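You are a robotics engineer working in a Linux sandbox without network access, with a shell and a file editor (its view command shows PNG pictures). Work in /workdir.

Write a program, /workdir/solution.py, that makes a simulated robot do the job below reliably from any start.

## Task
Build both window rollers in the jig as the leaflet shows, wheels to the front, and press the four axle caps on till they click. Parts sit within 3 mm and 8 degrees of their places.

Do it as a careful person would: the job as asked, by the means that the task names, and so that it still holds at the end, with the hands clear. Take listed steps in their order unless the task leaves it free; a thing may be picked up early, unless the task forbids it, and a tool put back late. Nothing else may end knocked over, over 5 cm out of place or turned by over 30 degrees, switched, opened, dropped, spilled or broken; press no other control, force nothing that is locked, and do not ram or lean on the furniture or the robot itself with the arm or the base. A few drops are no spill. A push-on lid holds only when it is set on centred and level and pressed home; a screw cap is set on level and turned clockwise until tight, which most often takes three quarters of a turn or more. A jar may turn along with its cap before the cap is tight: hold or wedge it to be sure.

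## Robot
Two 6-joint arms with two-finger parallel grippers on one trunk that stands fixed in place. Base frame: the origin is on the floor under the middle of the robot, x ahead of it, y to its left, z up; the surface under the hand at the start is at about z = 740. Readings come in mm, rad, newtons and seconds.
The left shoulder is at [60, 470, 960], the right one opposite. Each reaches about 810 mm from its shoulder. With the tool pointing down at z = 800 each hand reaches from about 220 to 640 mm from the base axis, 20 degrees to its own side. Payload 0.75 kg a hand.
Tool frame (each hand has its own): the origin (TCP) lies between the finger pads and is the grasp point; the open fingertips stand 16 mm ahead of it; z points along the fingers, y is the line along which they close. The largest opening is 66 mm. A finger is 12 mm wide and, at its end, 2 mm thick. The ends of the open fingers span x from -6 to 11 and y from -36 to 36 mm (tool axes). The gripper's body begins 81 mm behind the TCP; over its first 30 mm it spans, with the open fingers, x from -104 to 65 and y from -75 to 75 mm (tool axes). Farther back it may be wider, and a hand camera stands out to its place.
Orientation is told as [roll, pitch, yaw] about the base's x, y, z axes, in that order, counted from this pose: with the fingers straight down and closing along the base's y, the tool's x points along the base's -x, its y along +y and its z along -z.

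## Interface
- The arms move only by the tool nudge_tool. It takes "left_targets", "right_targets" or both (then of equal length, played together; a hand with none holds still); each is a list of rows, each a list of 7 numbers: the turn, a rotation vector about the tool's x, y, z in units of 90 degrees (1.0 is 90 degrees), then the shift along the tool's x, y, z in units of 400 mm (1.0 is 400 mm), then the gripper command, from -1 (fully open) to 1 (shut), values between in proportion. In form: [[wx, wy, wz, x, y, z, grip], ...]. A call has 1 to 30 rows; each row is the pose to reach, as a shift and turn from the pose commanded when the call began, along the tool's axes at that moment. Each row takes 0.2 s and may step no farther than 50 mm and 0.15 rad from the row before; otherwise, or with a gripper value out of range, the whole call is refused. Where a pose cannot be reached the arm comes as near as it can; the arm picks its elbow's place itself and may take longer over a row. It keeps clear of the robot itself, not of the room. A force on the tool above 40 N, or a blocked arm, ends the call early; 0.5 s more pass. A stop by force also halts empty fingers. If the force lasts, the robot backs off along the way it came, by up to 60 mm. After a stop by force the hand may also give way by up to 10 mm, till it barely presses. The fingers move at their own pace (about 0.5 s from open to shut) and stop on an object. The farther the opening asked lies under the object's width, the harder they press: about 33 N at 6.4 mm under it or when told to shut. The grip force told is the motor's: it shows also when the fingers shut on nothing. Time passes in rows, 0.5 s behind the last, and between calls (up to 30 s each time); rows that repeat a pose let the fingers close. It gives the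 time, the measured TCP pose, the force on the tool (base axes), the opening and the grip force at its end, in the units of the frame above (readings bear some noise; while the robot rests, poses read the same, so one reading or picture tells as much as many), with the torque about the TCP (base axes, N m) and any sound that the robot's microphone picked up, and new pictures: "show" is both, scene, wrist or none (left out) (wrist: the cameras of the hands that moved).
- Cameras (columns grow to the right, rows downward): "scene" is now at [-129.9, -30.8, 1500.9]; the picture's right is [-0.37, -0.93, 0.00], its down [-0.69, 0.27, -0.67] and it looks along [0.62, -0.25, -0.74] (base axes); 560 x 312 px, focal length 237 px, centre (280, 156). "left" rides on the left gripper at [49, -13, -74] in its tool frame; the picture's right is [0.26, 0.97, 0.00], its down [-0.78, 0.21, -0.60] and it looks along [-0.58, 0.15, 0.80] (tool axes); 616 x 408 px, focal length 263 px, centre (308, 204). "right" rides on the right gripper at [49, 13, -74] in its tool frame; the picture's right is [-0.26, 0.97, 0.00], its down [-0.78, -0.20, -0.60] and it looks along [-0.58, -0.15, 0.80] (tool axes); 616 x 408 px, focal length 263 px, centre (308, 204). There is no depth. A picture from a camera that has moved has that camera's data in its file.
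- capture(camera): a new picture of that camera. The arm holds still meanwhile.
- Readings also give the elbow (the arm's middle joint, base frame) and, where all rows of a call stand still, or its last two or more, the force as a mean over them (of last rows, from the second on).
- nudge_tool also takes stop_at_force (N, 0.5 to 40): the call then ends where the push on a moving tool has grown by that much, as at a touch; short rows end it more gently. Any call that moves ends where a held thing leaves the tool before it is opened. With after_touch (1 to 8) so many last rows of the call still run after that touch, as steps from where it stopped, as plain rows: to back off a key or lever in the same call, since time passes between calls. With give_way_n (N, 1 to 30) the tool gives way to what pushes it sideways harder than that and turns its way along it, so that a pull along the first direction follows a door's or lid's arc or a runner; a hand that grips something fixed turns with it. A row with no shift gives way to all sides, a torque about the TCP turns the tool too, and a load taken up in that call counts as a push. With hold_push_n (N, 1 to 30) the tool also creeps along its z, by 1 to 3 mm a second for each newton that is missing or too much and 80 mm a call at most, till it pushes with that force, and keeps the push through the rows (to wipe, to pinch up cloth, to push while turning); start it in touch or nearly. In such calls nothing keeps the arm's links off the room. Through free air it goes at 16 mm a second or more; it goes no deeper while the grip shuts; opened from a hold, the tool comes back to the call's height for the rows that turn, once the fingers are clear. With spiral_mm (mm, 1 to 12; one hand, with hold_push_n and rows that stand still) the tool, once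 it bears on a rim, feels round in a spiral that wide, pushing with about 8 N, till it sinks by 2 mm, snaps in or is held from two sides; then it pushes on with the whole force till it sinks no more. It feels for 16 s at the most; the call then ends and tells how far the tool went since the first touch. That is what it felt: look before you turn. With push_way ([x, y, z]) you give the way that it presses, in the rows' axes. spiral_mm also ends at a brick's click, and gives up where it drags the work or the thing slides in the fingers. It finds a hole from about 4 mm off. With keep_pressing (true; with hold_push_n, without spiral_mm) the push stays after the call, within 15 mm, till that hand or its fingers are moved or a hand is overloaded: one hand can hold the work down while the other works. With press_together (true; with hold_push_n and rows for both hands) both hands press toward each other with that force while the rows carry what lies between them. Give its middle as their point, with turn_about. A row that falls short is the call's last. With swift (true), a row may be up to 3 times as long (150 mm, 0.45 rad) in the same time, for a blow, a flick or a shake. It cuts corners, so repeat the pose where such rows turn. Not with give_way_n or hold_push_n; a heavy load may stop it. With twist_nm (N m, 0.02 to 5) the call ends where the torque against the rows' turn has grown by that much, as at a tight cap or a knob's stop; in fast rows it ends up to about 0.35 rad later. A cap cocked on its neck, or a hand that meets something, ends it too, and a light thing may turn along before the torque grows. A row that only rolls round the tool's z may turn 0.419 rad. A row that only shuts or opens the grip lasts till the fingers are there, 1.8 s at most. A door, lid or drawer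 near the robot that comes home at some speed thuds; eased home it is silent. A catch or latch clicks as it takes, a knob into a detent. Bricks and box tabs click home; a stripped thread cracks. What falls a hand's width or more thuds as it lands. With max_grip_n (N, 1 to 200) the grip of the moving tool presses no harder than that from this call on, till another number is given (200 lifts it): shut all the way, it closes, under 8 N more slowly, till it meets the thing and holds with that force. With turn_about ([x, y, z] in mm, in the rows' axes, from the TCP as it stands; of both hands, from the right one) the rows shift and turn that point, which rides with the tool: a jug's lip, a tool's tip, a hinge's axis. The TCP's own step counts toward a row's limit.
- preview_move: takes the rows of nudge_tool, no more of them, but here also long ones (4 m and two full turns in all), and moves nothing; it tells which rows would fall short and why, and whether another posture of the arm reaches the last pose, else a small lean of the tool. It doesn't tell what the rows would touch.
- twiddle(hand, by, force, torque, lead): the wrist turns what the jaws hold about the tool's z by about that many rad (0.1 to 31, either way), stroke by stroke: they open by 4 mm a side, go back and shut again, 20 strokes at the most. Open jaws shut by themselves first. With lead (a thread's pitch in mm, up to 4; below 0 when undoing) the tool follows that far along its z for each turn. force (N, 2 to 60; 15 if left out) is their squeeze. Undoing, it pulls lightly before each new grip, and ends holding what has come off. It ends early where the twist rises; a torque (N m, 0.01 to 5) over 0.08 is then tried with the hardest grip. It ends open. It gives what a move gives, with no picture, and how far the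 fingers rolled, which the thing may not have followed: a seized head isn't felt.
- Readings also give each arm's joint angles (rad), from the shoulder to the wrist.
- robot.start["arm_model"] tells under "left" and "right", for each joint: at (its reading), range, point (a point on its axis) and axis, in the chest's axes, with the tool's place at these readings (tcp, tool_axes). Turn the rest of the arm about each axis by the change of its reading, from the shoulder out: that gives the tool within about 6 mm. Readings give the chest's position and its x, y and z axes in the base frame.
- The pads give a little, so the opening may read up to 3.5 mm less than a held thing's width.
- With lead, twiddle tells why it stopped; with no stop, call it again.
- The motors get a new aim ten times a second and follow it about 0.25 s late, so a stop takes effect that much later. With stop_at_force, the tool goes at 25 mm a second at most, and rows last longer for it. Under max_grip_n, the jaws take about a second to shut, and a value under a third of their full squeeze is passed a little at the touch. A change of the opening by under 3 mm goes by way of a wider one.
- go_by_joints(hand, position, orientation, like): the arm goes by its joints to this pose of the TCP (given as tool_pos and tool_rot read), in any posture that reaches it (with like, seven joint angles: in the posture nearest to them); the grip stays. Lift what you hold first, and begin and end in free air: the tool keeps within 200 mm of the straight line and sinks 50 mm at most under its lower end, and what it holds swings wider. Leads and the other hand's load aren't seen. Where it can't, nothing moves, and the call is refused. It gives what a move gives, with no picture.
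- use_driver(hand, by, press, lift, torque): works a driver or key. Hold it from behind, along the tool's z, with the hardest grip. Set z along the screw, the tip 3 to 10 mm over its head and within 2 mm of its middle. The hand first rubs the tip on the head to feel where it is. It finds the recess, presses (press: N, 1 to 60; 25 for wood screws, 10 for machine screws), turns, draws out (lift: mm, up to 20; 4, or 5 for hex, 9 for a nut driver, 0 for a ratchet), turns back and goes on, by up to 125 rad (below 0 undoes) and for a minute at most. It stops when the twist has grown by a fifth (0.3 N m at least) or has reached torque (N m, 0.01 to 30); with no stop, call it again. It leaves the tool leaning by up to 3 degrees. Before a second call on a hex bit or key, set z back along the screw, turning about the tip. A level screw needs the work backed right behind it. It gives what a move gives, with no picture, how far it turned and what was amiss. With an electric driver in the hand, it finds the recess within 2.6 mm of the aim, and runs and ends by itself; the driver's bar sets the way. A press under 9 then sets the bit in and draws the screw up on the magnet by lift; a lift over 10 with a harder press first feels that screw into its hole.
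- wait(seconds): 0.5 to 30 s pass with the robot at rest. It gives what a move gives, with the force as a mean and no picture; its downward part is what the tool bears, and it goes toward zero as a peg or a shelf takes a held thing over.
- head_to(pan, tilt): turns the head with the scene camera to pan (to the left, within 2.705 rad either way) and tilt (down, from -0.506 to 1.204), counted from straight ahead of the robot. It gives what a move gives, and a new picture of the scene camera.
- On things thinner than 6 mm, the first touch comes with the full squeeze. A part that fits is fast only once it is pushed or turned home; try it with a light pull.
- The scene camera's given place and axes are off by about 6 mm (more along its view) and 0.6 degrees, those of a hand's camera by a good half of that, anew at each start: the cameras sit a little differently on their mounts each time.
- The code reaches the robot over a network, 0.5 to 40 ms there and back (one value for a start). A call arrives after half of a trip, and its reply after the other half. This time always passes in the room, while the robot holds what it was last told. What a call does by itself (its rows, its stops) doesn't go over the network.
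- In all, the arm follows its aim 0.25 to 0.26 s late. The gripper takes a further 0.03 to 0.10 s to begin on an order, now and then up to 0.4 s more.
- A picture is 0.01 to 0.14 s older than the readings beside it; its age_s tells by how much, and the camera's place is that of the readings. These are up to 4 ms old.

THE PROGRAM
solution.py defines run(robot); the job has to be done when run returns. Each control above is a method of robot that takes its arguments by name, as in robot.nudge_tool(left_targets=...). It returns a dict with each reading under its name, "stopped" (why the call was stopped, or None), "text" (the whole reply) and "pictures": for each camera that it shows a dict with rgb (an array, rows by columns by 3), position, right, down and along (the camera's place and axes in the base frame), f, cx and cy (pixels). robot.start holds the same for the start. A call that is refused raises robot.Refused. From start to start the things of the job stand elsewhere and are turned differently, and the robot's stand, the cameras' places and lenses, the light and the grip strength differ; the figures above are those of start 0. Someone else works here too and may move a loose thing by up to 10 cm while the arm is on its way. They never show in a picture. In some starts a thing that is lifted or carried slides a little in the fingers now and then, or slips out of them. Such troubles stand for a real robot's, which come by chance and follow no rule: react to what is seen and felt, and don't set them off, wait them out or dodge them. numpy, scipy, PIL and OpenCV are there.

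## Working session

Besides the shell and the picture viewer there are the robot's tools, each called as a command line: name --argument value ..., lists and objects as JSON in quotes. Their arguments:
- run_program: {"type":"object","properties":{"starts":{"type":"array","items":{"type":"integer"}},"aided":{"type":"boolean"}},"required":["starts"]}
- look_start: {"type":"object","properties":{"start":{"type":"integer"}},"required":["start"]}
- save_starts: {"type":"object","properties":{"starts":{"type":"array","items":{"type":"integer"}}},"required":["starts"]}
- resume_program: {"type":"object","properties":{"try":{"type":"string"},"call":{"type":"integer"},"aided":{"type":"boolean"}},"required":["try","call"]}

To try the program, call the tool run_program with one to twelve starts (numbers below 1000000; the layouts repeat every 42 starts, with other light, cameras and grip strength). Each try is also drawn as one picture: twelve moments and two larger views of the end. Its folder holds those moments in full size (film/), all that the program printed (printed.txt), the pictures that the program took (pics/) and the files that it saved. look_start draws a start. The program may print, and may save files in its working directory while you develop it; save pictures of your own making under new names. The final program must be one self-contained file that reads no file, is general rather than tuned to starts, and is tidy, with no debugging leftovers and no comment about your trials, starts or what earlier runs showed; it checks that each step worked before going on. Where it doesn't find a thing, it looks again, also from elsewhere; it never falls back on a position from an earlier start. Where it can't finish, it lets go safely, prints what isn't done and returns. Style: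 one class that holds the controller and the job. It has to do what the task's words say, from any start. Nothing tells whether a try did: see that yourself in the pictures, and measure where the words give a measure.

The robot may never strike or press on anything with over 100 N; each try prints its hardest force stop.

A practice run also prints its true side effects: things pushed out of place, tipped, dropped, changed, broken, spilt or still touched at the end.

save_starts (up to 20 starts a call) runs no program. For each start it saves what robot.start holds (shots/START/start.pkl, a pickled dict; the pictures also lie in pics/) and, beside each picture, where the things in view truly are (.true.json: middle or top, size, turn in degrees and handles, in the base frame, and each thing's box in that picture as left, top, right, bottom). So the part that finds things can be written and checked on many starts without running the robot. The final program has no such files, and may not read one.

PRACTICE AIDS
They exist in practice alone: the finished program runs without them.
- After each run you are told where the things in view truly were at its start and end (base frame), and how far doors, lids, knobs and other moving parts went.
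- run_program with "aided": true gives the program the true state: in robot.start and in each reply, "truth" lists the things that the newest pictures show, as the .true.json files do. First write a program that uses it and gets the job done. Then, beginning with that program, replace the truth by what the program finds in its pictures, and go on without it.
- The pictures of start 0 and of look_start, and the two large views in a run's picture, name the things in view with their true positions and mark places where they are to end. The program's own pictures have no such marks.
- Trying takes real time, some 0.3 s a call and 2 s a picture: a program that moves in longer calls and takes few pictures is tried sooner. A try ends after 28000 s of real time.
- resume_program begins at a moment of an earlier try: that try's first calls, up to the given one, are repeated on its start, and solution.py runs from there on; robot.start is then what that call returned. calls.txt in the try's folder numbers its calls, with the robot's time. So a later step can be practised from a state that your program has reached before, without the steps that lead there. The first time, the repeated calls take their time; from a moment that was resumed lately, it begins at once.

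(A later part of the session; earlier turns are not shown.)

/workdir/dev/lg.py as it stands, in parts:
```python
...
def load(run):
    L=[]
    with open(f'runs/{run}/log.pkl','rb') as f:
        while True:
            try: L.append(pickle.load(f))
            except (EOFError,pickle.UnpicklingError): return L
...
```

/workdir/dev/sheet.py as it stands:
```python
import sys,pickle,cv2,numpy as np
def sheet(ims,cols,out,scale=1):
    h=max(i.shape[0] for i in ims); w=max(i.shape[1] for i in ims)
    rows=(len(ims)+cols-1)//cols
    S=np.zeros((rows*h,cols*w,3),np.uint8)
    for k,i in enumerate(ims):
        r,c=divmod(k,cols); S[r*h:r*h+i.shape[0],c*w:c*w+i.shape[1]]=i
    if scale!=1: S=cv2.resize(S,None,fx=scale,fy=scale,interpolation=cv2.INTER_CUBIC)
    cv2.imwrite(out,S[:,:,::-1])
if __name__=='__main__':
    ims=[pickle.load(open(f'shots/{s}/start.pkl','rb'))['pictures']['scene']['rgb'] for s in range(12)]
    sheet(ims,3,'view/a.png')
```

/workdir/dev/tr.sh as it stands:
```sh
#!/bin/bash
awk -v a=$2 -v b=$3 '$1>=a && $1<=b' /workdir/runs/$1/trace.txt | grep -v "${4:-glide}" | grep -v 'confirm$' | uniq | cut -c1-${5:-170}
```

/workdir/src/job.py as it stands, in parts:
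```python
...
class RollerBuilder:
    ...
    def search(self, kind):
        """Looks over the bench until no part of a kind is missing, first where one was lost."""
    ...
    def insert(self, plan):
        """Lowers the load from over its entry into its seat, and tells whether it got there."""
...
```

```bash
cd /workdir && grep -n "heard" runs/021_start314/trace.txt; dev/tr.sh 021_start314 657 780 "fly\|open\|look" 150 | head -90
```

```text
882: 563     TEXT heard: snap
929: 592     TEXT heard: snap
977: 622     TEXT heard: snap
 657   UNEARTH (array([566.3,  17.2, 775.9,  21.1]), 'tilt 1')
 657 tamp
 661  slide err [-2.19  1.54 -0.17] z 58.0 dq [  5  43 -13   2 -11   3] da [  8  48 -34   0   0   0] lag [ -3   3  25  -1 -10   6]
 662  slide err [-1.53 -1.68 -3.37] z 52.0 dq [-4 16 -5  0  4 -6] da [-7 14 -5  0  0  0] lag [ 1  5 25 -1 -7  0]
 663  slide err [0.53 0.39 1.06] z 47.0 dq [  0  15 -28   4  12  -5] da [  0  12 -15   0   0   0] lag [ 1  8 11  4  5 -5]
 663  press
 664   glide [558.1   12.55 800.2 ] [1.4, 3.1, 7.0] [ 0 -1  4 -7 -6  4]
 665   glide [557.36  12.69 799.33] [4.4, 5.2, 10.5] [  0  -9  -1 -17 -15   7]
 666   glide [556.68  12.06 799.23] [0.9, -0.4, 14.2] [ -2 -19  -3 -17 -22   6]
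 667   glide [556.02  11.67 799.38] [3.4, 3.4, 16.3] [ -3 -30  -6 -18 -30   6]
 668   glide [554.48  11.69 799.55] [0.5, 0.2, 22.1] [ -3 -39 -15 -19 -27   2]
 669   glide [552.97  11.6  799.31] [-3.1, -2.0, 28.1] [ -4 -49 -27 -15 -27  -3]
 670   glide [557.61  11.89 799.48] [2.8, 3.5, 11.3] [ -2  -6 -11  -4  -1   3]
 670  pressed False
 671  slide err [0.62 0.39 0.69] z 76.0 dq [ -1 -38 -22  27  62 -34] da [ -2 -90 -41  16  52 -23] lag [ 0 46  8  7  9 -8]
 672 tamp
 676  slide err [1.06 1.24 1.94] z 56.0 dq [ -1  43 -31   1  -4   4] da [ -2  46 -34   0   0   0] lag [ 1  7 18  1 -2  0]
 677  slide err [0.46 1.09 0.8 ] z 50.0 dq [ 0 15 -8  1  0  0] da [ 0 13 -3  0  0  0] lag [ 2  9 13  2 -2 -1]
 678  slide err [-0.06 -0.07  0.58] z 45.0 dq [  0  14 -12  -1   9  -1] da [-1 11 -4  0  0  0] lag [ 2 12  4  1  7 -2]
 678  press
 679   glide [560.22 -46.07 800.57] [-0.2, -1.7, 6.7] [-1  5 -9 -4  4 -3]
 680   glide [559.17 -46.42 800.46] [-4.4, -3.6, 9.1] [ -3 -11   4 -11 -11   5]
 681   glide [559.07 -46.48 800.38] [-2.9, -2.6, 12.2] [ -5 -16  -8 -14 -10   0]
 682   glide [558.2  -46.6  800.19] [8.6, 5.9, 16.7] [ -8 -30   0 -15 -22  -1]
 683   glide [556.69 -46.49 800.29] [0.9, 0.6, 21.1] [ -8 -36  -9 -22 -18   0]
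 684   glide [554.35 -46.38 800.09] [5.5, 3.9, 28.4] [-10 -46 -19 -21 -13  -2]
 685   glide [559.27 -46.49 800.32] [-3.8, -4.6, 9.8] [-4 -7 -4 -4 -4  4]
 685  pressed False
 686  slide err [-0.4  -1.02 -3.08] z 76.0 dq [  0 -25 -41   3  72 -12] da [ -6 -79 -54   2  67 -11] lag [ 2 47  9 -3  2  3]
 687 tamp
 691  slide err [-0.64 -0.    4.03] z 56.4 dq [ -1  28 -20  -2  -6   0] da [ -6  45 -38   0   0   0] lag [  3  -3  37  -1 -11   0]
 692  slide err [0.63 1.21 3.66] z 50.4 dq [  0  13  -4   0 -13   0] da [ 0 18 -9  0  0  0] lag [  3  -7  42  -1 -25   0]
 693  slide err [-0.95 -1.23 -0.35] z 45.4 dq [-1 15  0  0  2  1] da [-1 10  3  0  0  0] lag [  3  -3  39  -1 -23   1]
 693  press
 694   glide [494.6  -46.58 801.25] [-5.9, -6.2, 3.4] [ 1 -5 20 -2 -8 -2]
 695   glide [494.84 -46.5  801.05] [-5.2, -6.0, 8.2] [ 0 -8  7 -6 -4 -2]
 696   glide [495.05 -46.42 800.82] [0.0, 0.0, 13.3] [ -1 -13   1  -6  -6  -2]
 697   glide [494.93 -46.52 800.73] [-4.1, -5.0, 15.4] [ -3 -22   0  -5  -8  -3]
 698   glide [494.92 -46.35 800.54] [-2.9, -4.8, 18.3] [ -4 -22 -17  -6   0  -3]
 699   glide [494.76 -46.59 800.42] [7.2, 6.1, 22.6] [ -6 -38  -9  -7 -10  -4]
 700   glide [494.93 -46.27 800.82] [5.5, 5.5, 11.9] [-2 -7  5  3 -5 -2]
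 700  pressed False
 701  slide err [ 4.65  4.47 22.47] z 76.0 dq [ -1 -40 -96   2  96  -6] da [ -6 -63 -96   5  89  -7] lag [ 2 16  6  0  3 -1]
 702 tamp
 706  slide err [4.42 5.71 6.44] z 56.8 dq [  0  30 -47   0 -18   0] da [  1  47 -75   0   0   0] lag [-4  7 18  3 -2  0]
 707  slide err [-1.57 -1.86 -5.51] z 50.8 dq [ 2  6 40 -6 -4  1] da [ 0  4 50  0  0  0] lag [-2  9  8 -3 -7  1]
 708  slide err [1.35 0.   4.1 ] z 45.8 dq [ -4   4 -23   7   7  -6] da [ -5   8 -34   0   0   0] lag [ 0  6 18  4  1 -5]
 708  press
 709   glide [492.16  15.48 800.48] [-4.2, -7.7, 4.1] [-2  3 11 -7 -3  2]
 710   glide [492.19  15.47 800.25] [-4.0, -5.8, 7.0] [-6 -2 -2 -8 -2  1]
 711   glide [492.15  15.43 800.15] [1.6, 0.2, 10.6] [ -9  -7 -11 -13  -3   0]
 712   glide [492.05  15.3  800.03] [8.4, 7.3, 15.2] [-12 -25   5 -20 -25   3]
 713   glide [489.42  15.36 800.78] [-2.8, -6.4, 18.3] [-14 -24 -23 -16   0  -2]
 714   glide [487.14  15.44 800.15] [-3.2, -8.3, 22.2] [-17 -42 -16 -16 -11  -4]
 715   glide [492.64  15.23 800.46] [-4.5, -6.7, 7.8] [-10  -4   0   2  -5  -3]
 715  pressed False
 716  slide err [1.9  1.85 7.87] z 76.0 dq [  0 -38 -46   5  68 -19] da [-13 -73 -65   9  69 -21] lag [ 3 32 20 -2 -6 -1]
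 717 tamp
 721  slide err [ 3.44  3.21 10.11] z 57.3 dq [  5  34 -33  -8  -4   7] da [  6  42 -56   0   0   0] lag [-2  8 15  3  4 -2]
 722  slide err [-1.2  -0.49 -3.12] z 51.3 dq [ 2 20 13 -3 -2  4] da [ 1 17 27  0  0  0] lag [-1 11  2  0  2  2]
 723  slide err [1.43 1.9  4.67] z 46.3 dq [ -1   9 -24   0   3   0] da [ -1  10 -31   0   0   0] lag [ 0 10  8  1  5  2]
 723  press
 724   glide [554.4   17.23 800.24] [-1.3, -1.4, 7.0] [ 0  2  0 -6  2 -4]
 725   glide [553.92  17.26 799.9 ] [-1.8, -4.2, 9.4] [ -2 -10   1 -18 -10   4]
 726   glide [553.76  17.29 799.51] [2.5, 0.1, 13.8] [ -5 -17  -8 -28 -15   5]
 727   glide [552.75  17.69 799.51] [3.5, 3.5, 18.3] [ -8 -23 -24 -24 -11  -6]
 728   glide [532.66  23.58 777.04] [-0.4, 2.0, 12.9] [ 13 -13 -10 -13 -11 -12]
 729   glide [532.41  23.31 776.6 ] [7.4, 10.1, 17.0] [  7 -20 -29 -11 -10 -20]
 730   glide [534.27  23.59 777.1 ] [-6.3, -5.7, 1.8] [21 12 13 13  0 -1]
 730  pressed False
 731  slide err [-0.48 -0.25 -0.1 ] z 76.0 dq [  1 -78 -15  33  89 -52] da [  21 -108  -17   44   87  -52] lag [ 0 43 15  1  1 -1]
 732 tamp
 736  slide err [0.11 1.37 5.44] z 56.2 dq [ -2  28 -26  -1  -5  -1] da [ -3  45 -38   0   0   0] lag [ 3  4 24 -1 -1  2]
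 737  slide err [0.89 0.61 3.89] z 50.2 dq [ -3  17 -11   3  -1  -3] da [ -1  18 -10   0   0   0] lag [ 1  4 23  2 -3 -1]
 738  slide err [1.33 1.26 1.37] z 45.2 dq [  0  24 -23   1   5   0] da [ 3 16 -7  0  0  0] lag [-1 11  7  4  3 -1]
 738  press
 739   glide [561.   -44.59 800.24] [-0.7, -1.1, 8.1] [-4  2  2 -2 -8 -4]
 740   glide [560.58 -44.76 800.17] [3.0, 2.6, 10.2] [-6 -4 -7 -6 -8 -4]
 741   glide [559.77 -44.64 800.27] [7.4, 5.6, 13.3] [ -7 -12 -12 -12 -10  -4]
 742   glide [559.45 -44.8  800.19] [-0.6, -2.2, 14.3] [ -9 -16 -26 -15  -6  -5]
 743   glide [559.18 -44.85 800.31] [6.5, 4.4, 19.3] [-12 -27 -24 -16 -16  -5]
 744   glide [557.05 -45.03 800.26] [6.5, 4.0, 24.7] [-14 -49  -9 -18 -32  -1]
 745   glide [560.57 -44.81 800.15] [-1.6, -3.2, 10.9] [-6 -5 -5 -5 -9  3]
 745  pressed False
 746  slide err [0.19 0.93 1.72] z 76.0 dq [  0 -26 -53  10  78 -20] da [ -8 -76 -65   2  64 -13] lag [ 1 45  6  3  5 -4]
 747 tamp
 751  slide err [0.9  0.76 2.14] z 56.5 dq [  1  54 -50   4  11  -2] da [  2  50 -36   0   0   0] lag [-4 16 -4  2 11 -2]
 752  slide err [1.66 2.6  1.86] z 50.5 dq [  2  11  -1  -2 -16   3] da [  0  18 -20   0   0   0] lag [-2  9 15  0 -5  1]
 753  slide err [-2.27 -1.29 -0.35] z 45.5 dq [ 0  6 11  2  8  0] da [-4  6 22  0  0  0] lag [2 9 4 2 4 1]
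 753  press
```

```bash
cd /workdir && ls runs/021_start317 runs/021_start317/film | head -40; dev/tr.sh 021_start317 370 412 "fly\|open" 170 | head -70
```

```text
runs/021_start317:
calls.txt
film
film.png
hang.txt
log.pkl
pics
printed.txt
solution.py
trace.txt

runs/021_start317/film:
00_0s.png
01_40s.png
02_83s.png
03_107s.png
04_166s.png
05_234s.png
06_323s.png
07_445s.png
08_614s.png
09_719s.png
10_845s.png
11_938s.png
 370  look l ca*=0.80/0.6/1 n 15
 370   held [ 3.37 -0.08 20.27] tilt [-0.6  -0.43] w 13.0
 371 slide err [ 1.14 -1.65  4.13] z 66.0 dq [ -1 -34 -24   8  48  -8] da [  0 -34 -19   4  41  -8] lag [ 0 37 13  3 -3  3]
 373 look l ho=0.72/0.3/4 ji=0.88/0.4/2 ca*=0.80/0.6/0 n 15
 373  held [ 3.46 -0.13 20.25] tilt [0.14 0.4 ] w 13.0
 374 slide err [-0.46  0.22 -0.18] z 53.3 dq [  0   6  45   0 -60   1] da [ -3   9  52   0 -60   0] lag [ 1  3  7 -1  2  3]
 375 DROP cap 2 [515.2  73.8 793.1  14.7] seat [515.8  73.5 773.5 -90.3]
 376 slide err [-1.14 -0.07 -0.44] z 66.0 dq [  0 -15  -5  -1  23  -2] da [  0 -49 -14   1  23  -2] lag [ 1 38 17 -4 -1  6]
 377 free_hand
 380  slide err [ 0.52 -1.14  2.16] z 78.0 dq [  0 -14 -15   0  26  -3] da [  0 -17  -8   1  21  -2] lag [ 1 38 10 -3  1  4]
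 382 search
 382  HUNT cap [515.05  73.69 755.  ] cpu 94
 384   look l ho=0.61/0.1/2 ho=0.49/0.8/3 ho=0.48/0.8/3 ji=0.81/0.6/1 n 14
 386   look l ji=0.82/0.4/1 n 14
 388   look l ho=0.46/0.8/2 ho=0.46/0.8/2 ji=0.77/0.5/2 n 14
 388   UNEARTH (array([515.1,  73.4, 776.4,  74.4]), 'tilt 1')
 388 search
 388 PLAN cap left grip w14 az0 lean33 cost 0.6 [ 326.2 -126.3  740.1    0.9] -> [448.2  73.5 773.3 -90.3] seat clock 738.5 cpu 101
 388 pick
 390   look l n 15
 391  slide err [-0.07 -0.23  1.35] z 37.8 dq [ -3  57   5 -39 -55  46] da [ -3  60   9 -33 -58  39] lag [3 8 5 2 7 0]
 392   look l n 15
 394  slide err [ 0.29 -1.8   2.3 ] z 22.8 dq [ -2  22  14 -28 -53  34] da [ -1  24  17 -33 -49  40] lag [ 1  6  3  1  1 -2]
 395  slide err [-0.11  0.14 -0.75] z 16.8 dq [ 0 15  0  3 -6 -2] da [ 4 14 -9  0  0  0] lag [-3  6 12  4 -4 -4]
 396  slide err [-1.26  1.35 -1.45] z 6.1 dq [  1  25 -13  -4   5   4] da [  0  24 -15   0   0   0] lag [-2  7 14  0  1  0]
 398  slide err [-0.03 -0.25  0.26] z 40.0 dq [  0 -70  10  39  52 -45] da [  -3 -104   19   39   56  -47] lag [ 1 41  4 -1 -5  4]
 399  look l ca*=0.87/0.6/1 n 15
 399   held [ 1.36 -0.05 19.91] tilt [-0.31 -0.36] w 13.0
 399 place
 400  slide err [-0.12  0.62  0.21] z 66.0 dq [  2 -48   0  18  45 -27] da [  0 -46 -12  27  44 -32] lag [  4  40  17 -10  -3   9]
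 402  look l ji=0.78/0.3/1 ca*=0.70/0.6/1 n 15
 402   held [ 1.41  0.01 19.72] tilt [-0.7  -0.19] w 13.0
 402  align
 403   slide err [-0.78  0.9  -1.83] z 53.1 dq [  0  28   4   3 -27  13] da [ -3  24  18   2 -40  21] lag [ 3  9  4  1  7 -3]
 404   look l ji=0.83/0.2/2 ca*=0.76/0.6/1 n 15
 404    held [ 1.44  0.01 19.58] tilt [-0.22 -0.4 ] w 13.0
 405    slide err [ 2.29 -1.1   1.35] z 48.6 dq [ -1   9 -16   4  -4  -2] da [  0  10 -22   0   0   0] lag [ 2  8 10  5  3 -6]
 405   lower to 15.3 got 16.7 [-7.3, 4.3, 0.5]
 406   look l ji=0.82/0.2/2 ca*=0.77/0.6/0 n 15
 406    held [ 1.48  0.02 19.46] tilt [-0.18 -1.07] w 13.0
 407    slide err [-0.34  0.39 -2.09] z 44.6 dq [ 0 12  3  0  0  8] da [-1  8  9  0  0  0] lag [ 2 12  3  4  4  2]
 407   lower to 11.3 got 9.2 [-4.9, 4.0, 1.6]
 407  insert
 408    slide err [ 1.34 -1.03  4.8 ] z 36.6 dq [  0  10 -16   0   3  -3] da [  0  18 -20   0   0   0] lag [ 2  5  7  5  7 -1]
 408   lower to 3.3 got 8.1 [-4.7, 3.3, 5.4]
 408   press
 409     TEXT heard: snap
 409    glide [456.41  81.8  790.47] [-2.6, 0.8, 6.6] [-7  7 -5 -9 12 -4]
 410    glide [456.57  81.91 790.2 ] [0.1, 0.5, 3.9] [-2 12  4  4  6  6]
 410   pressed True
 410  release
 412   slide err [ 1.12 -0.39  1.02] z 66.0 dq [  1 -45  -6   3  38 -24] da [ -4 -72 -20   9  59 -25] lag [ 3 39 12 -1 -8  3]
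```

View /workdir/runs/021_start317/film.png

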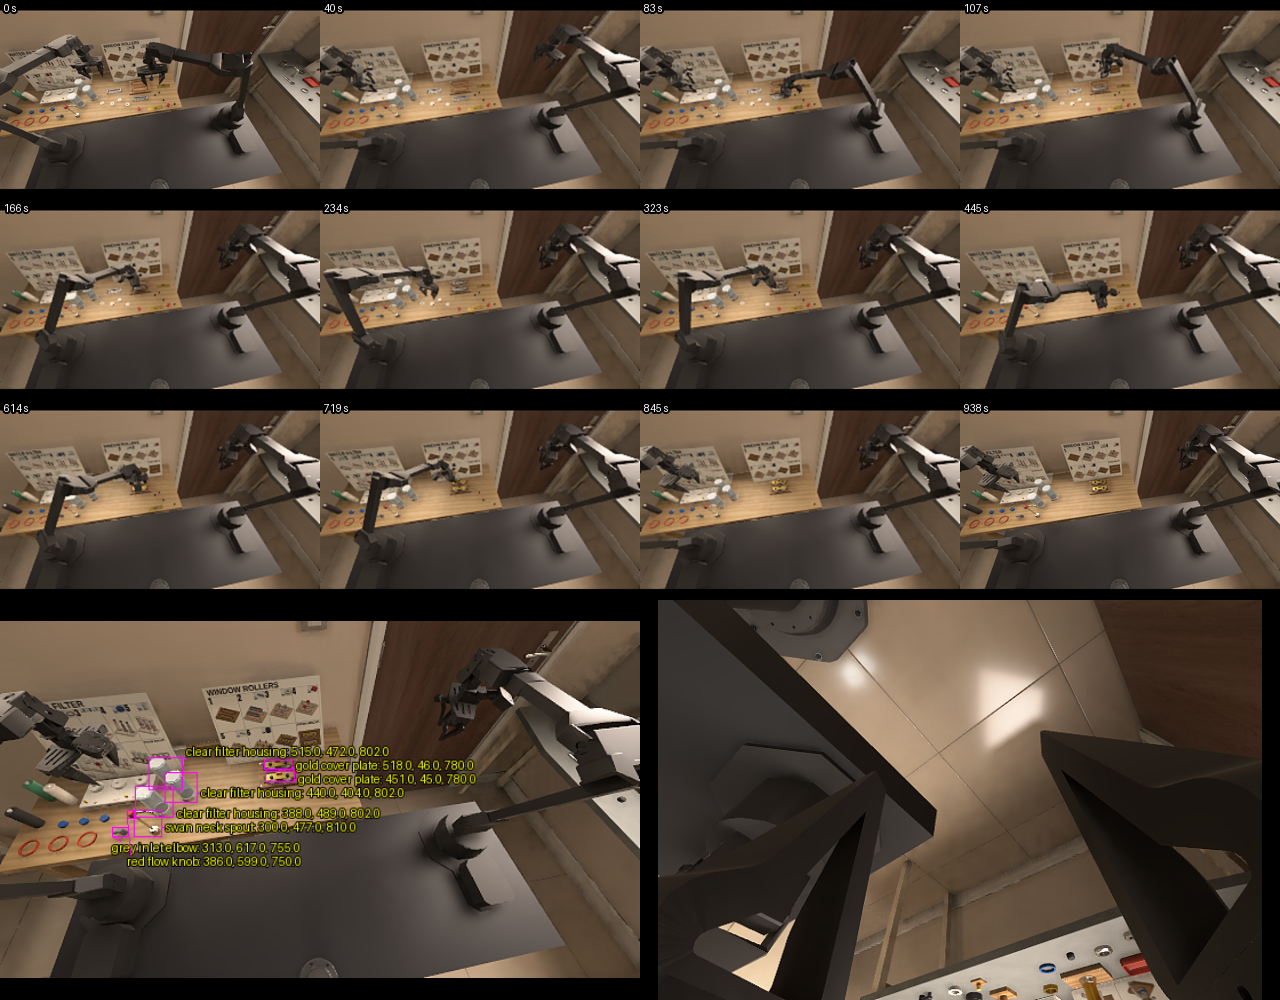

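```bash
cd /workdir && python3 - <<'EOF'
import glob,re,collections
C=collections.Counter()
for f in sorted(glob.glob('runs/0[12][0189]_*/trace.txt')):
    if not f[5:8] in ('018','019','020','021'): continue
    L=open(f).read().split('\n')
    for i,l in enumerate(L):
        if 'heard' in l:
            w=l.split('heard:')[1].strip()
            if 'snap' not in w: C[w]+=1; continue
            j=i; n=0
            while j>0 and not re.search(r'(insert|tamp|align|release|press|free_hand|pick)$',L[j]):
                n+='glide' in L[j]; j-=1
            C[(L[j].split()[-1],n)]+=1
print(C)
EOF
grep -h -A3 -B3 "heard: snap" runs/020_start30[0-3]/trace.txt | cut -c1-150 | head -60
```

```text
Counter({('press', 2): 51, ('press', 1): 38, ('press', 0): 6, ('press', 3): 6, ('insert', 0): 4, 'thud': 3, ('tamp', 0): 1})
 354   press
 355    glide [510.44 -88.19 796.52] [0.6, -0.3, 1.7] [-1  2 10 -5 -6  3]
 356    glide [509.99 -88.81 795.8 ] [0.9, -0.6, 6.0] [ -2  -4   4 -10  -6   4]
 357     TEXT heard: snap
 357    glide [510.03 -88.99 794.4 ] [2.2, 0.1, 7.2] [ -5  -6  -4 -11  -7   1]
 358    glide [510.02 -89.03 794.39] [1.5, 0.6, 1.6] [-4  9  5  3  2 -1]
 358   pressed True
--
 384   press
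 385    glide [441.03 -26.96 796.28] [-0.3, -0.8, 4.9] [  4  -1  10 -12  -5   4]
 386    glide [441.24 -27.09 796.1 ] [-0.6, -2.3, 8.0] [ -2  -8   5  -5 -10  -3]
 387     TEXT heard: snap
 387    glide [441.73 -27.31 794.81] [-0.8, -0.9, 10.5] [ -4 -10  -4  -8 -11  -1]
 388    glide [441.61 -27.31 794.82] [-3.0, -2.8, 3.4] [-3  5  5  8 -1 -3]
 388   pressed True
--
 414   press
 415    glide [510.85 -27.75 795.56] [-2.4, -2.2, 3.9] [  1  -9  20  -8 -18   2]
 416    glide [511.   -28.05 795.36] [-1.4, -2.9, 7.7] [ -3 -13   7  -6 -15   1]
 417     TEXT heard: snap
 417    glide [511.44 -27.93 794.45] [6.5, 4.8, 12.5] [ -4 -18   3 -14 -23   0]
 418    glide [511.54 -27.72 794.36] [5.0, 5.9, 7.2] [ -1   0   9   0 -11   2]
 418   pressed True
--
 445   press
 446    glide [447.61 -94.44 795.13] [-2.3, -3.4, 5.4] [ 0 -4 15  8 -9 -5]
 447    glide [447.6  -94.46 794.86] [1.1, 1.0, 9.4] [ 1 -8  8  9 -8 -3]
 448     TEXT heard: snap
 448    glide [447.51 -94.08 793.79] [2.3, 3.5, 11.1] [  3 -12   2  13 -13  -3]
 449    glide [447.69 -93.88 794.  ] [-4.3, -4.2, 4.4] [ 2  4  4 -2  2 -1]
 449   pressed True
--
 363   press
 364    glide [555.33 -86.6  793.1 ] [-1.8, -3.7, 5.5] [-5 -3  6 -8 -8 -2]
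 365    glide [555.35 -86.7  792.99] [3.2, 2.0, 8.7] [ -7  -9  -2 -10 -10  -4]
 366     TEXT heard: snap
 366    glide [555.51 -86.9  792.08] [7.0, 3.3, 11.3] [-10 -14  -8 -11 -17   0]
 367    glide [555.41 -86.62 792.08] [3.3, 1.9, 6.5] [-7  1  4  2 -6  2]
 367   pressed True
--
 393   press
 394    glide [490.62 -24.37 795.13] [-2.1, -2.4, 5.4] [ -1  -4  16  -3 -10  -2]
 395    glide [490.66 -24.34 794.95] [-3.7, -4.9, 8.1] [ -1  -4  -3 -11   0   4]
 396     TEXT heard: snap
 396    glide [490.86 -24.23 793.99] [6.6, 6.1, 12.9] [ -3 -12  -3 -12 -10   2]
 397    glide [490.81 -23.84 793.88] [3.0, 4.7, 9.3] [ 0  5  5 -3 -3  3]
 397   pressed True
--
 424   press
 425    glide [491.79 -85.91 796.08] [-1.8, -2.1, 6.0] [-5 -2  6 -5 -2  0]
 426    glide [491.66 -86.05 795.86] [-1.9, -2.0, 9.1] [ -5  -8   2 -11  -6   2]
 427     TEXT heard: snap
 427    glide [492.09 -86.12 795.  ] [1.2, 0.1, 12.5] [ -7 -13  -3 -12 -12   1]
 428    glide [492.34 -85.68 794.96] [0.0, 0.6, 8.1] [-6  5 -1 -1  2 -1]
 428   pressed True
--
 466   press
 467    glide [555.95 -24.51 792.59] [2.5, 3.0, 6.0] [ -7  -3  16  -7 -12  -3]
 468    glide [556.09 -24.65 792.45] [-3.1, -5.5, 8.8] [ -9  -7   0 -11  -9   0]
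 469     TEXT heard: snap
```

```bash
cd /workdir && cat dev/lg.py; sed -n 470,492p runs/021_start317/calls.txt | cut -c1-120; cat dev/vw.py | head -40
```

```text
import pickle,cv2,numpy as np,glob,os
np.set_printoptions(suppress=True,precision=3,linewidth=170)
def load(run):
    L=[]
    with open(f'runs/{run}/log.pkl','rb') as f:
        while True:
            try: L.append(pickle.load(f))
            except (EOFError,pickle.UnpicklingError): return L
def dec(p):
    if p['rgb'].ndim<3: p={**p,'rgb':cv2.imdecode(p['rgb'],1)}
    return p
def crop(im,x0,y0,x1,y1,k=4,gamma=1):
    c=im[y0:y1,x0:x1]
    if gamma!=1: c=(255*(c/255.)**gamma).astype(np.uint8)
    return cv2.resize(c,None,fx=k,fy=k,interpolation=cv2.INTER_CUBIC)
from sheet import sheet
470 894.3 s nudge_tool
471 896.3 s nudge_tool
472 898.4 s nudge_tool
473 899.9 s nudge_tool
474 900.6 s nudge_tool
475 903.9 s nudge_tool
476 904.6 s nudge_tool
477 907.1 s nudge_tool
478 909.4 s nudge_tool
479 912.0 s nudge_tool
480 913.9 s nudge_tool
481 915.8 s nudge_tool
482 917.5 s nudge_tool
483 919.2 s nudge_tool
484 921.0 s nudge_tool
485 922.7 s nudge_tool
486 924.6 s nudge_tool
487 926.8 s nudge_tool
488 929.3 s nudge_tool
489 931.2 s nudge_tool
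490 932.8 s nudge_tool
491 937.5 s nudge_tool
492 938.2 s nudge_tool
"""vw.py run n n n ... [-f full] [-r raw]: logged looks with their fits"""
import sys; sys.path.insert(0,'dev')
from lg import *
args=[a for a in sys.argv[2:] if not a.startswith('-')]; opt=[a for a in sys.argv if a.startswith('-')]
L=load(sys.argv[1]); ims=[]; pic=None; done=set()
box=(0,0,616,408,1) if '-f' in opt else (208,90,408,240,3) if '-z' in opt else (158,60,458,270,2)
for o in opt:
    if o.startswith('-b'): box=tuple(map(int,o[2:].split(',')))
for i,(name,k,o) in enumerate(L):
    if o.get('pictures'): pic=o['pictures']
    if name=='look' and str(o['n']) in args and not (i+1<len(L) and L[i+1][0]=='look'):
        x0,y0,x1,y1,z=box
        im=crop(dec(pic[o['hand']])['rgb'],x0,y0,x1,y1,z,.75).copy()
        if '-r' not in opt:
          for kind,held,good,score,share,sur,pose,tw,px in o['fits']:
            u=((px-[x0,y0]+.5)*z-.5).round().astype(int); ok=(u>=0).all(1)&(u<im.shape[1::-1]).all(1)
            if kind=='fingers': continue
            im[u[ok,1],u[ok,0]]=(255,0,0) if not good else (0,255,255) if held else (0,255,0)
        cv2.putText(im,str(o['n']),(4,14),0,.5,(255,255,0)); ims.append(im)
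c=2 if len(ims)<5 or '-f' in opt else 3
while len(ims)%c: ims.append(0*ims[0])
cv2.imwrite('view/v.png',np.vstack([np.hstack(ims[i:i+c]) for i in range(0,len(ims),c)])[...,::-1])
```

```bash
cd /workdir && cp solution.py tmp/sol_021.py && cat > solution.py <<'EOF'
import pickle, numpy as np
def run(robot):
    L=[]
    with open('/workdir/runs/021_start317/log.pkl','rb') as f:
        while True:
            try: L.append(pickle.load(f))
            except EOFError: break
    calls=[(n,k) for n,k,o in L if n in ('nudge_tool','go_by_joints')]
    def tell(i,o):
        o=robot.capture(camera='scene'); T=o.get('truth') or []
        o=robot.capture(camera='right'); T=T+(o.get('truth') or [])
        print(i, {t.get('id',''):(t['centre'],t.get('tilt')) for t in T if 'cap' in t['name'] and t['centre'][0]>500 and t['centre'][1]>50}, o['right_tool_pos'])
    tell(474,None)
    for i in range(474,489):
        o=getattr(robot,calls[i][0])(**calls[i][1])
        print([l for l in o['text'].split('\n') if 'heard' in l], o['right_contact_force'], end=' ')
        tell(i+1,o)
    print([t for t in robot.capture(camera='right')['truth'] if 'cap' in t['name']])
EOF
```

```text
(no output)
```

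resume_program --try "021_start317" --call 474 --aided true

```text
start 317: the program crashed; ended at 901 s after 2 calls; force stops 0; side effects: none; picture: runs/022_start317/film.png
truly, at the start (base frame, mm): roller housing middle [473.0, 252.0, 753.0], turned -89.0 degrees; red spacer middle [274.0, -152.0, 745.0], turned 145.0 degrees; gold cover plate middle [464.0, -148.0, 749.0], turned -93.0 degrees; nylon wheel middle [331.0, 150.0, 745.0], turned 22.0 degrees; nylon wheel middle [383.0, 208.0, 745.0], turned 112.0 degrees; roller housing middle [366.0, 50.0, 753.0], turned -93.0 degrees; red spacer middle [281.0, 68.0, 745.0], turned 13.0 degrees; gold cover plate middle [268.0, -52.0, 749.0], turned 95.0 degrees; nylon wheel middle [376.0, 339.0, 745.0], turned 128.0 degrees; nylon wheel middle [358.0, 263.0, 745.0], turned 94.0 degrees; black axle cap middle [400.0, -103.0, 746.0], turned 129.0 degrees; black axle cap middle [382.0, -66.0, 746.0], turned 177.0 degrees; black axle cap middle [323.0, -124.0, 746.0], turned 66.0 degrees; black axle cap middle [275.0, -200.0, 746.0], turned 110.0 degrees; clear filter housing middle [440.0, 404.0, 802.0], turned 90.0 degrees; clear filter housing middle [388.0, 489.0, 802.0], turned 90.0 degrees
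truly, at the end (base frame, mm): roller housing middle [519.0, 46.0, 769.0], turned -90.0 degrees; gold cover plate middle [451.0, 45.0, 780.0], turned -90.0 degrees; nylon wheel middle [445.0, 14.0, 765.0], turned 153.0 degrees; nylon wheel middle [444.0, 76.0, 765.0], turned -115.0 degrees; roller housing middle [451.0, 45.0, 769.0], turned -90.0 degrees; red spacer middle [515.0, 46.0, 765.0], turned -89.0 degrees; gold cover plate middle [518.0, 46.0, 780.0], turned -90.0 degrees; nylon wheel middle [512.0, 15.0, 765.0], turned 98.0 degrees; nylon wheel middle [512.0, 77.0, 765.0], turned -131.0 degrees; black axle cap middle [512.0, 15.0, 780.0], turned 145.0 degrees; black axle cap middle [444.0, 76.0, 780.0], turned 17.0 degrees; black axle cap middle [444.0, 14.0, 780.0], turned -39.0 degrees; roller leaflet middle [653.0, 51.0, 883.0], turned -88.0 degrees; clear filter housing middle [388.0, 489.0, 802.0], turned 90.0 degrees; swan neck spout middle [300.0, 477.0, 810.0], turned -90.0 degrees; clear filter housing middle [440.0, 404.0, 802.0], turned 90.0 degrees
truly, parts that move: light switch rocker turns from -7 (shut) to 7 (open) degrees: 7 at the start, 7 to 7 on the way, 7 at the end
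Traceback (most recent call last):
  File "solution.py", line 13, in run
    tell(474,None)
    ~~~~^^^^^^^^^^
  File "solution.py", line 12, in tell
    print(i, {t.get('id',''):(t['centre'],t.get('tilt')) for t in T if 'cap' in t['name'] and t['centre'][0]>500 and t['centre'][1]>50}, o['right_tool_pos'])
                                                                                                                                         ~^^^^^^^^^^^^^^^^^^
KeyError: 'right_tool_pos'
```

```bash
cd /workdir && sed -i "s/, o\['right_tool_pos'\])/)/; s/o\['right_contact_force'\], end/o['right_contact_force'], o['right_tool_pos'], end/" solution.py && sed -i "s/T=T+(o.get('truth') or \[\])/T=T+(o.get('truth') or []); T=T+(robot.capture(camera='left').get('truth') or [])/" solution.py && tail -12 solution.py
```

```text
            except EOFError: break
    calls=[(n,k) for n,k,o in L if n in ('nudge_tool','go_by_joints')]
    def tell(i,o):
        o=robot.capture(camera='scene'); T=o.get('truth') or []
        o=robot.capture(camera='right'); T=T+(o.get('truth') or []); T=T+(robot.capture(camera='left').get('truth') or [])
        print(i, {t.get('id',''):(t['centre'],t.get('tilt')) for t in T if 'cap' in t['name'] and t['centre'][0]>500 and t['centre'][1]>50})
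    tell(474,None)
    for i in range(474,489):
        o=getattr(robot,calls[i][0])(**calls[i][1])
        print([l for l in o['text'].split('\n') if 'heard' in l], o['right_contact_force'], o['right_tool_pos'], end=' ')
        tell(i+1,o)
    print([t for t in robot.capture(camera='right')['truth'] if 'cap' in t['name']])
```

resume_program --try "021_start317" --call 474 --aided true

```text
start 317: the program ran to its end; ended at 930 s after 64 calls; force stops 0; side effects: none; picture: runs/023_start317/film.png
truly, at the start (base frame, mm): roller housing middle [473.0, 252.0, 753.0], turned -89.0 degrees; red spacer middle [274.0, -152.0, 745.0], turned 145.0 degrees; gold cover plate middle [464.0, -148.0, 749.0], turned -93.0 degrees; nylon wheel middle [331.0, 150.0, 745.0], turned 22.0 degrees; nylon wheel middle [383.0, 208.0, 745.0], turned 112.0 degrees; roller housing middle [366.0, 50.0, 753.0], turned -93.0 degrees; red spacer middle [281.0, 68.0, 745.0], turned 13.0 degrees; gold cover plate middle [268.0, -52.0, 749.0], turned 95.0 degrees; nylon wheel middle [376.0, 339.0, 745.0], turned 128.0 degrees; nylon wheel middle [358.0, 263.0, 745.0], turned 94.0 degrees; black axle cap middle [400.0, -103.0, 746.0], turned 129.0 degrees; black axle cap middle [382.0, -66.0, 746.0], turned 177.0 degrees; black axle cap middle [323.0, -124.0, 746.0], turned 66.0 degrees; black axle cap middle [275.0, -200.0, 746.0], turned 110.0 degrees; clear filter housing middle [440.0, 404.0, 802.0], turned 90.0 degrees; clear filter housing middle [388.0, 489.0, 802.0], turned 90.0 degrees
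truly, at the end (base frame, mm): gold cover plate middle [451.0, 45.0, 780.0], turned -90.0 degrees; nylon wheel middle [445.0, 14.0, 765.0], turned 153.0 degrees; nylon wheel middle [444.0, 76.0, 765.0], turned -115.0 degrees; roller housing middle [451.0, 45.0, 769.0], turned -90.0 degrees; gold cover plate middle [520.0, 46.0, 780.0], turned -90.0 degrees; nylon wheel middle [513.0, 15.0, 765.0], turned 98.0 degrees; nylon wheel middle [513.0, 77.0, 765.0], turned -132.0 degrees; black axle cap middle [512.0, 15.0, 780.0], turned 145.0 degrees; black axle cap middle [513.0, 77.0, 782.0], turned -168.0 degrees; black axle cap middle [444.0, 76.0, 780.0], turned 17.0 degrees; black axle cap middle [444.0, 14.0, 780.0], turned -39.0 degrees; roller leaflet middle [653.0, 51.0, 883.0], turned -88.0 degrees; clear filter housing middle [388.0, 489.0, 802.0], turned 90.0 degrees; swan neck spout middle [300.0, 477.0, 810.0], turned -90.0 degrees; clear filter housing middle [440.0, 404.0, 802.0], turned 90.0 degrees; clear filter housing middle [515.0, 472.0, 802.0], turned 90.0 degrees
474 {}
[] [-7.8, -7.8, 1.5] [503.0, 69.2, 823.2] 475 {'': ([511.0, 77.0, 782.0], 0)}
[] [-7.1, -6.4, 1.1] [503.1, 69.2, 823.2] 476 {'': ([511.0, 77.0, 782.0], 0)}
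[] [-5.0, -4.4, 1.9] [504.6, 68.7, 823.2] 477 {'': ([511.0, 77.0, 782.0], 0)}
[] [-7.8, -7.7, 1.6] [507.4, 70.6, 807.5] 478 {}
[] [-0.3, -2.0, 3.8] [504.2, 67.1, 797.8] 479 {'': ([511.0, 77.0, 782.0], 1)}
[] [3.0, 2.5, 3.8] [507.9, 70.2, 797.7] 480 {'': ([512.0, 77.0, 782.0], 2)}
[] [5.9, 6.0, 9.3] [507.9, 69.1, 796.4] 481 {}
[] [1.5, 1.9, 12.8] [507.5, 68.3, 796.8] 482 {}
[] [2.6, 3.1, 14.4] [507.2, 68.0, 796.8] 483 {}
[] [3.5, 6.2, 18.5] [507.2, 67.6, 796.7] 484 {}
[] [0.3, 2.6, 21.7] [507.0, 67.2, 796.8] 485 {}
[] [-2.6, -4.2, 22.9] [511.6, 54.5, 789.8] 486 {'': ([513.0, 72.0, 783.0], 45)}
[] [-4.4, -8.8, 14.4] [514.5, 56.0, 789.3] 487 {'': ([516.0, 74.0, 784.0], 48)}
[] [4.4, 4.6, -2.8] [508.0, 69.9, 826.1] 488 {'': ([513.0, 77.0, 782.0], 0)}
[] [-0.3, 0.8, -0.3] [508.0, 69.9, 826.3] 489 {'': ([513.0, 77.0, 782.0], 0)}
[{'name': 'black axle cap', 'centre': [512.0, 15.0, 780.0], 'size': [14.0, 14.0, 12.0], 'yaw': 145.0, 'tilt': 0, 'foot_top_z': [774.0, 787.0]}, {'name': 'black axle cap', 'centre': [513.0, 77.0, 782.0], 'size': [14.0, 14.0, 12.0], 'yaw': -168.0, 'tilt': 0, 'foot_top_z': [775.0, 788.0]}, {'name': 'black axle cap', 'centre': [444.0, 76.0, 780.0], 'size': [14.0, 14.0, 12.0], 'yaw': 17.0, 'tilt': 0, 'foot_top_z': [774.0, 787.0]}, {'name': 'black axle cap', 'centre': [444.0, 14.0, 780.0], 'size': [14.0, 14.0, 12.0], 'yaw': -39.0, 'tilt': 0, 'foot_top_z': [774.0, 787.0]}]
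```

```bash
cd /workdir && python3 - <<'EOF'
import sys; sys.path.insert(0,'dev')
from lg import *
L=load('021_start317'); C=[(n,k,o) for n,k,o in L if n in('nudge_tool','go_by_joints')]
for i in (408,479):
    print(i+1,C[i][2]['text'][-700:]); print('--')
for i in range(476,489): print(i+1,C[i][2]['right_tool_pos'],C[i][2]['right_tool_rot'],C[i][2]['right_contact_force'])
EOF
python3 dev/vw.py 021_start317 388 476 -r -z
```

```text
409 left_torque: [-0.11, 0.18, -0.03]
left_grip_width: 13.0
left_gripper_force: 26.0
left_joint angles: [0.604, 1.012, 0.0, 0.927, 0.506, 1.374, 1.229]
left_elbow: [295.1, 307.9, 1069.1]
right_tool_pos: [331.7, -471.5, 1034.7]
right_tool_rot: [0.011, 0.002, -1.995]
right_contact_force: [0.7, -0.2, 0.2]
right_torque: [0.04, -0.03, 0.0]
right_grip_width: 66.1
right_gripper_force: 0.2
right_joint angles: [-0.005, -0.29, 0.0, 1.962, -0.002, 1.459, 1.991]
right_elbow: [30.9, -470.1, 1263.8]
left joints allow a turn about the tool's z of: [4.189, -1.745]
chest position: [-0.1, 0.0, 960.1]
chest axes: [[1.0, 0.0, 0.0001], [0.0, 1.0, 0.0], [-0.0001, 0.0, 1.0]]
head pan, tilt: [-0.162, 1.007]
heard: snap
--
480 .0]
left_torque: [-0.02, -0.02, 0.0]
left_grip_width: 65.9
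left_gripper_force: 0.0
left_joint angles: [0.0, -0.293, 0.0, 1.967, 0.0, 1.459, -2.004]
left_elbow: [29.8, 469.9, 1264.1]
right_tool_pos: [506.4, 70.5, 797.8]
right_tool_rot: [-0.012, 0.651, -1.846]
right_contact_force: [-8.0, -8.0, 4.5]
right_torque: [0.12, -0.02, -0.02]
right_grip_width: 0.0
right_gripper_force: 20.0
right_joint angles: [0.794, 1.178, 0.0, 0.604, 0.426, 0.822, 2.428]
right_elbow: [269.9, -256.2, 1020.0]
right joints allow a turn about the tool's z of: [0.524, -5.411]
chest position: [-0.1, 0.0, 960.1]
chest axes: [[1.0, 0.0, 0.0001], [0.0, 1.0, 0.0], [-0.0001, 0.0, 1.0]]
head pan, tilt: [-0.162, 1.007]
heard: snap
--
477 [504.2, 69.5, 822.6] [-0.009, 0.658, -1.843] [-7.5, -5.8, 0.2]
478 [506.2, 71.2, 807.6] [-0.003, 0.661, -1.836] [-6.4, -6.4, 1.4]
479 [503.7, 68.6, 797.6] [-0.021, 0.646, -1.854] [-0.1, -0.8, 4.2]
480 [506.4, 70.5, 797.8] [-0.012, 0.651, -1.846] [-8.0, -8.0, 4.5]
481 [506.4, 70.4, 797.6] [0.0, 0.648, -1.829] [3.5, 5.2, 7.9]
482 [506.2, 70.4, 797.6] [0.021, 0.643, -1.815] [5.7, 6.9, 11.5]
483 [506.0, 70.1, 797.7] [0.035, 0.633, -1.798] [2.8, 4.3, 14.8]
484 [505.4, 69.0, 797.7] [0.047, 0.621, -1.782] [-0.7, 1.1, 17.5]
485 [505.1, 68.6, 797.8] [0.059, 0.611, -1.772] [1.2, 3.9, 20.1]
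486 [504.9, 68.6, 797.7] [0.082, 0.609, -1.754] [12.1, 17.2, 26.3]
487 [505.8, 68.8, 797.6] [0.024, 0.628, -1.801] [-1.2, -1.6, 13.8]
488 [507.7, 70.1, 826.5] [0.028, 0.637, -1.804] [5.2, 5.7, -3.5]
489 [507.7, 70.1, 826.7] [0.028, 0.637, -1.804] [0.6, -0.3, 0.0]
```

View /workdir/view/v.png

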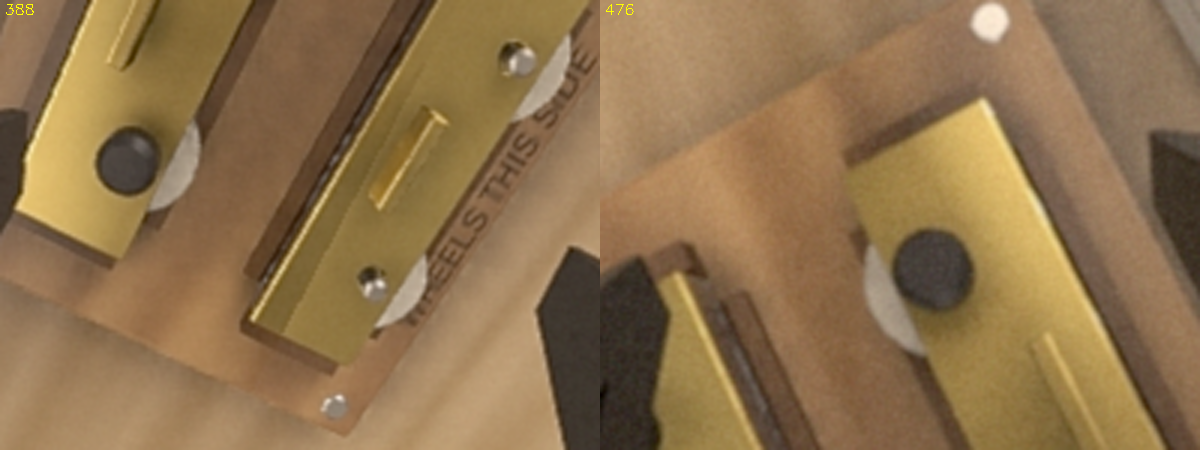

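```bash
cd /workdir && dev/tr.sh 021_start314 421 510 "fly\|open\|glide\|slide" 150 | head -120
```

```text
 421   look r wh!0.23/1.0/2 wh!0.23/1.0/2 wh!0.23/1.0/3 wh!0.20/1.0/3 sp!0.19/1.0/6 sp!0.20/1.0/6 ho=0.71/0.4/1 ho!0.37/0.8/5 ho!0.37/0.9/5 ji=0.82/0.
 421   UNEARTH (array([503.9, -13.5, 772.1, -90.9]), 'tilt 1')
 421 search
 421 PLAN plate right grip w3 az180 lean5 cost 3.4 [ 583.9 -219.7  739.9   95.2] -> [ 370.6 -206.3  740.1  119. ] HOP clock 807.4 cpu 117
 421 pick
 424   look r ho=0.61/0.8/2 ho=0.52/0.6/2 ho=0.54/0.6/2 ji=0.72/0.6/1 n 15
 426   look r ho=0.56/0.7/2 ho=0.54/0.5/3 ho=0.57/0.5/3 ji=0.74/0.6/2 n 15
 434  look r pl*=0.78/0.5/1 n 15
 434   held [ 2.2  -3.77 26.37] tilt [-0.96 -0.07] w 3.1
 434 place
 437  look r ho=0.57/0.5/1 ho!0.36/0.4/2 ho=0.40/0.2/2 ji=0.74/0.3/1 pl*=0.77/0.4/2 n 15
 437   held [ 2.56 -3.77 26.7 ] tilt [-0.01 -0.35] w 3.1
 439  lower to 1.0 got -0.3 [-2.7, -3.6, 1.7]
 440  lower to -2.0 got -0.7 [-4.6, -3.2, 4.8]
 440  release
 444   look r n 15
 444 search
 444 PLAN plate right grip w24 az102 lean39 cost 1.3 [ 367.5 -208.7  740.   119.6] -> [572.9 -13.9 770.5 -90.8] seat clock 860.6 cpu 120
 444 pick
 446   look r n 15
 448   look r n 15
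 456  look r pl*=0.82/0.6/1 n 15
 456   held [-7.13 -0.47 21.42] tilt [-0.85  0.49] w 23.1
 456 place
 460  look r ji=0.83/0.2/1 pl*=0.90/0.6/2 n 15
 460   held [-7.46 -0.2  21.45] tilt [1.4  0.26] w 23.1
 460  align
 462   look r ji=0.75/0.2/1 pl*=0.91/0.6/1 n 15
 462    held [-7.57 -0.03 21.54] tilt [0.9  0.34] w 23.1
 464   look r ji=0.78/0.3/1 pl*=0.91/0.6/1 n 15
 464    held [-7.63  0.08 21.57] tilt [0.2  0.09] w 23.1
 465   lower to 17.8 got 17.3 [-4.2, -4.3, 1.6]
 466   look r ji=0.82/0.3/2 pl*=0.91/0.6/0 n 15
 466    held [-7.66  0.16 21.61] tilt [0.32 0.02] w 23.1
 467   lower to 13.8 got 12.6 [-6.3, -7.4, 0.9]
 467  insert
 468   lower to 5.8 got 11.5 [0.2, 0.1, 3.3]
 468  align
 470   look r ji=0.84/0.3/1 pl*=0.94/0.6/3 n 15
 470    held [-7.9   0.11 21.33] tilt [0.09 1.4 ] w 23.1
 472   look r ji=0.79/0.3/1 pl*=0.91/0.6/1 n 15
 472    held [-7.97  0.11 21.22] tilt [0.64 0.3 ] w 23.1
 474   look r ji=0.81/0.3/0 pl*=0.91/0.6/0 n 15
 474    held [-7.95  0.11 21.17] tilt [ 0.51 -0.02] w 23.1
 475   lower to 17.8 got 18.8 [-4.0, -4.1, 0.6]
 476   look r ji=0.78/0.3/1 pl*=0.91/0.6/0 n 15
 476    held [-7.94  0.11 21.15] tilt [ 0.19 -0.01] w 23.1
 477   lower to 13.8 got 16.7 [-0.2, 0.1, 1.2]
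 477  insert
 478   lower to 5.8 got 11.2 [-4.9, -5.6, 3.7]
 478  align
 480   look r ji=0.81/0.3/1 pl*!0.92/0.5/8 n 15
 480    held [-7.94  0.11 21.15] tilt [ 0.26 -0.1 ] w 23.1
 480   look r ji=0.81/0.3/1 pl*=0.91/0.5/1 n 15
 480    held [-8.56 -0.04 19.73] tilt [0.5  5.35] w 23.1
 482   look r ji=0.78/0.3/1 pl*=0.85/0.5/1 n 15
 482    held [-8.62  0.06 19.72] tilt [0.55 0.19] w 23.1
 483   lower to 17.8 got 17.1 [-4.1, -6.4, 1.3]
 484   look r ji=0.74/0.3/2 pl*=0.87/0.5/0 n 15
 484    held [-8.65  0.17 19.73] tilt [0.58 0.15] w 23.1
 485   lower to 13.8 got 12.8 [-5.2, -7.0, 2.2]
 485  insert
 486   lower to 5.8 got 12.5 [-6.9, -7.3, 4.0]
 486  align
 488   look r ji=0.79/0.2/1 ji=0.80/0.2/4 pl*=0.85/0.5/1 n 15
 488    held [-8.71  0.13 19.63] tilt [0.43 0.45] w 23.1
 490   look r ji=0.83/0.2/4 ji=0.84/0.2/5 pl*=0.85/0.5/0 n 15
 490    held [-8.68  0.12 19.61] tilt [ 0.37 -0.34] w 23.1
 491   lower to 17.8 got 19.3 [-5.3, -7.0, 1.3]
 492   look r ji=0.82/0.2/5 pl*=0.84/0.5/0 n 15
 492    held [-8.67  0.12 19.58] tilt [ 0.59 -0.95] w 23.1
 493   lower to 13.8 got 10.9 [2.2, 2.1, 1.4]
 493  insert
 494   lower to 5.8 got 6.0 [-3.9, -4.0, 1.0]
 495   lower to -1.5 got 4.0 [-6.5, -9.8, 5.7]
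 496   lower to -1.5 got 3.4 [-8.1, -11.3, 6.8]
 496  MISHAP place the plate does not go in
 496 free_hand
 506 search
 506  HUNT plate [ 372.45 -203.35  755.  ] cpu 132
 508    ADD plate [ 366.8 -209.4  740.   119.8] 0.77
 508   look r wh!0.30/0.9/3 wh!0.32/0.9/3 wh!0.25/1.0/3 wh!0.25/0.9/3 ho=0.69/0.7/1 ho=0.48/0.3/2 ho=0.46/0.3/2 ji!0.70/0.7/8 ji!0.70/0.7/8 ji=0.74/0.
 508 PLAN plate right grip w24 az111 lean33 cost 2.1 [ 366.8 -209.4  740.   119.8] -> [572.8 -13.9 770.5 -90.8] seat clock 979.9 cpu 135
 508 pick
 510   look r n 15
```

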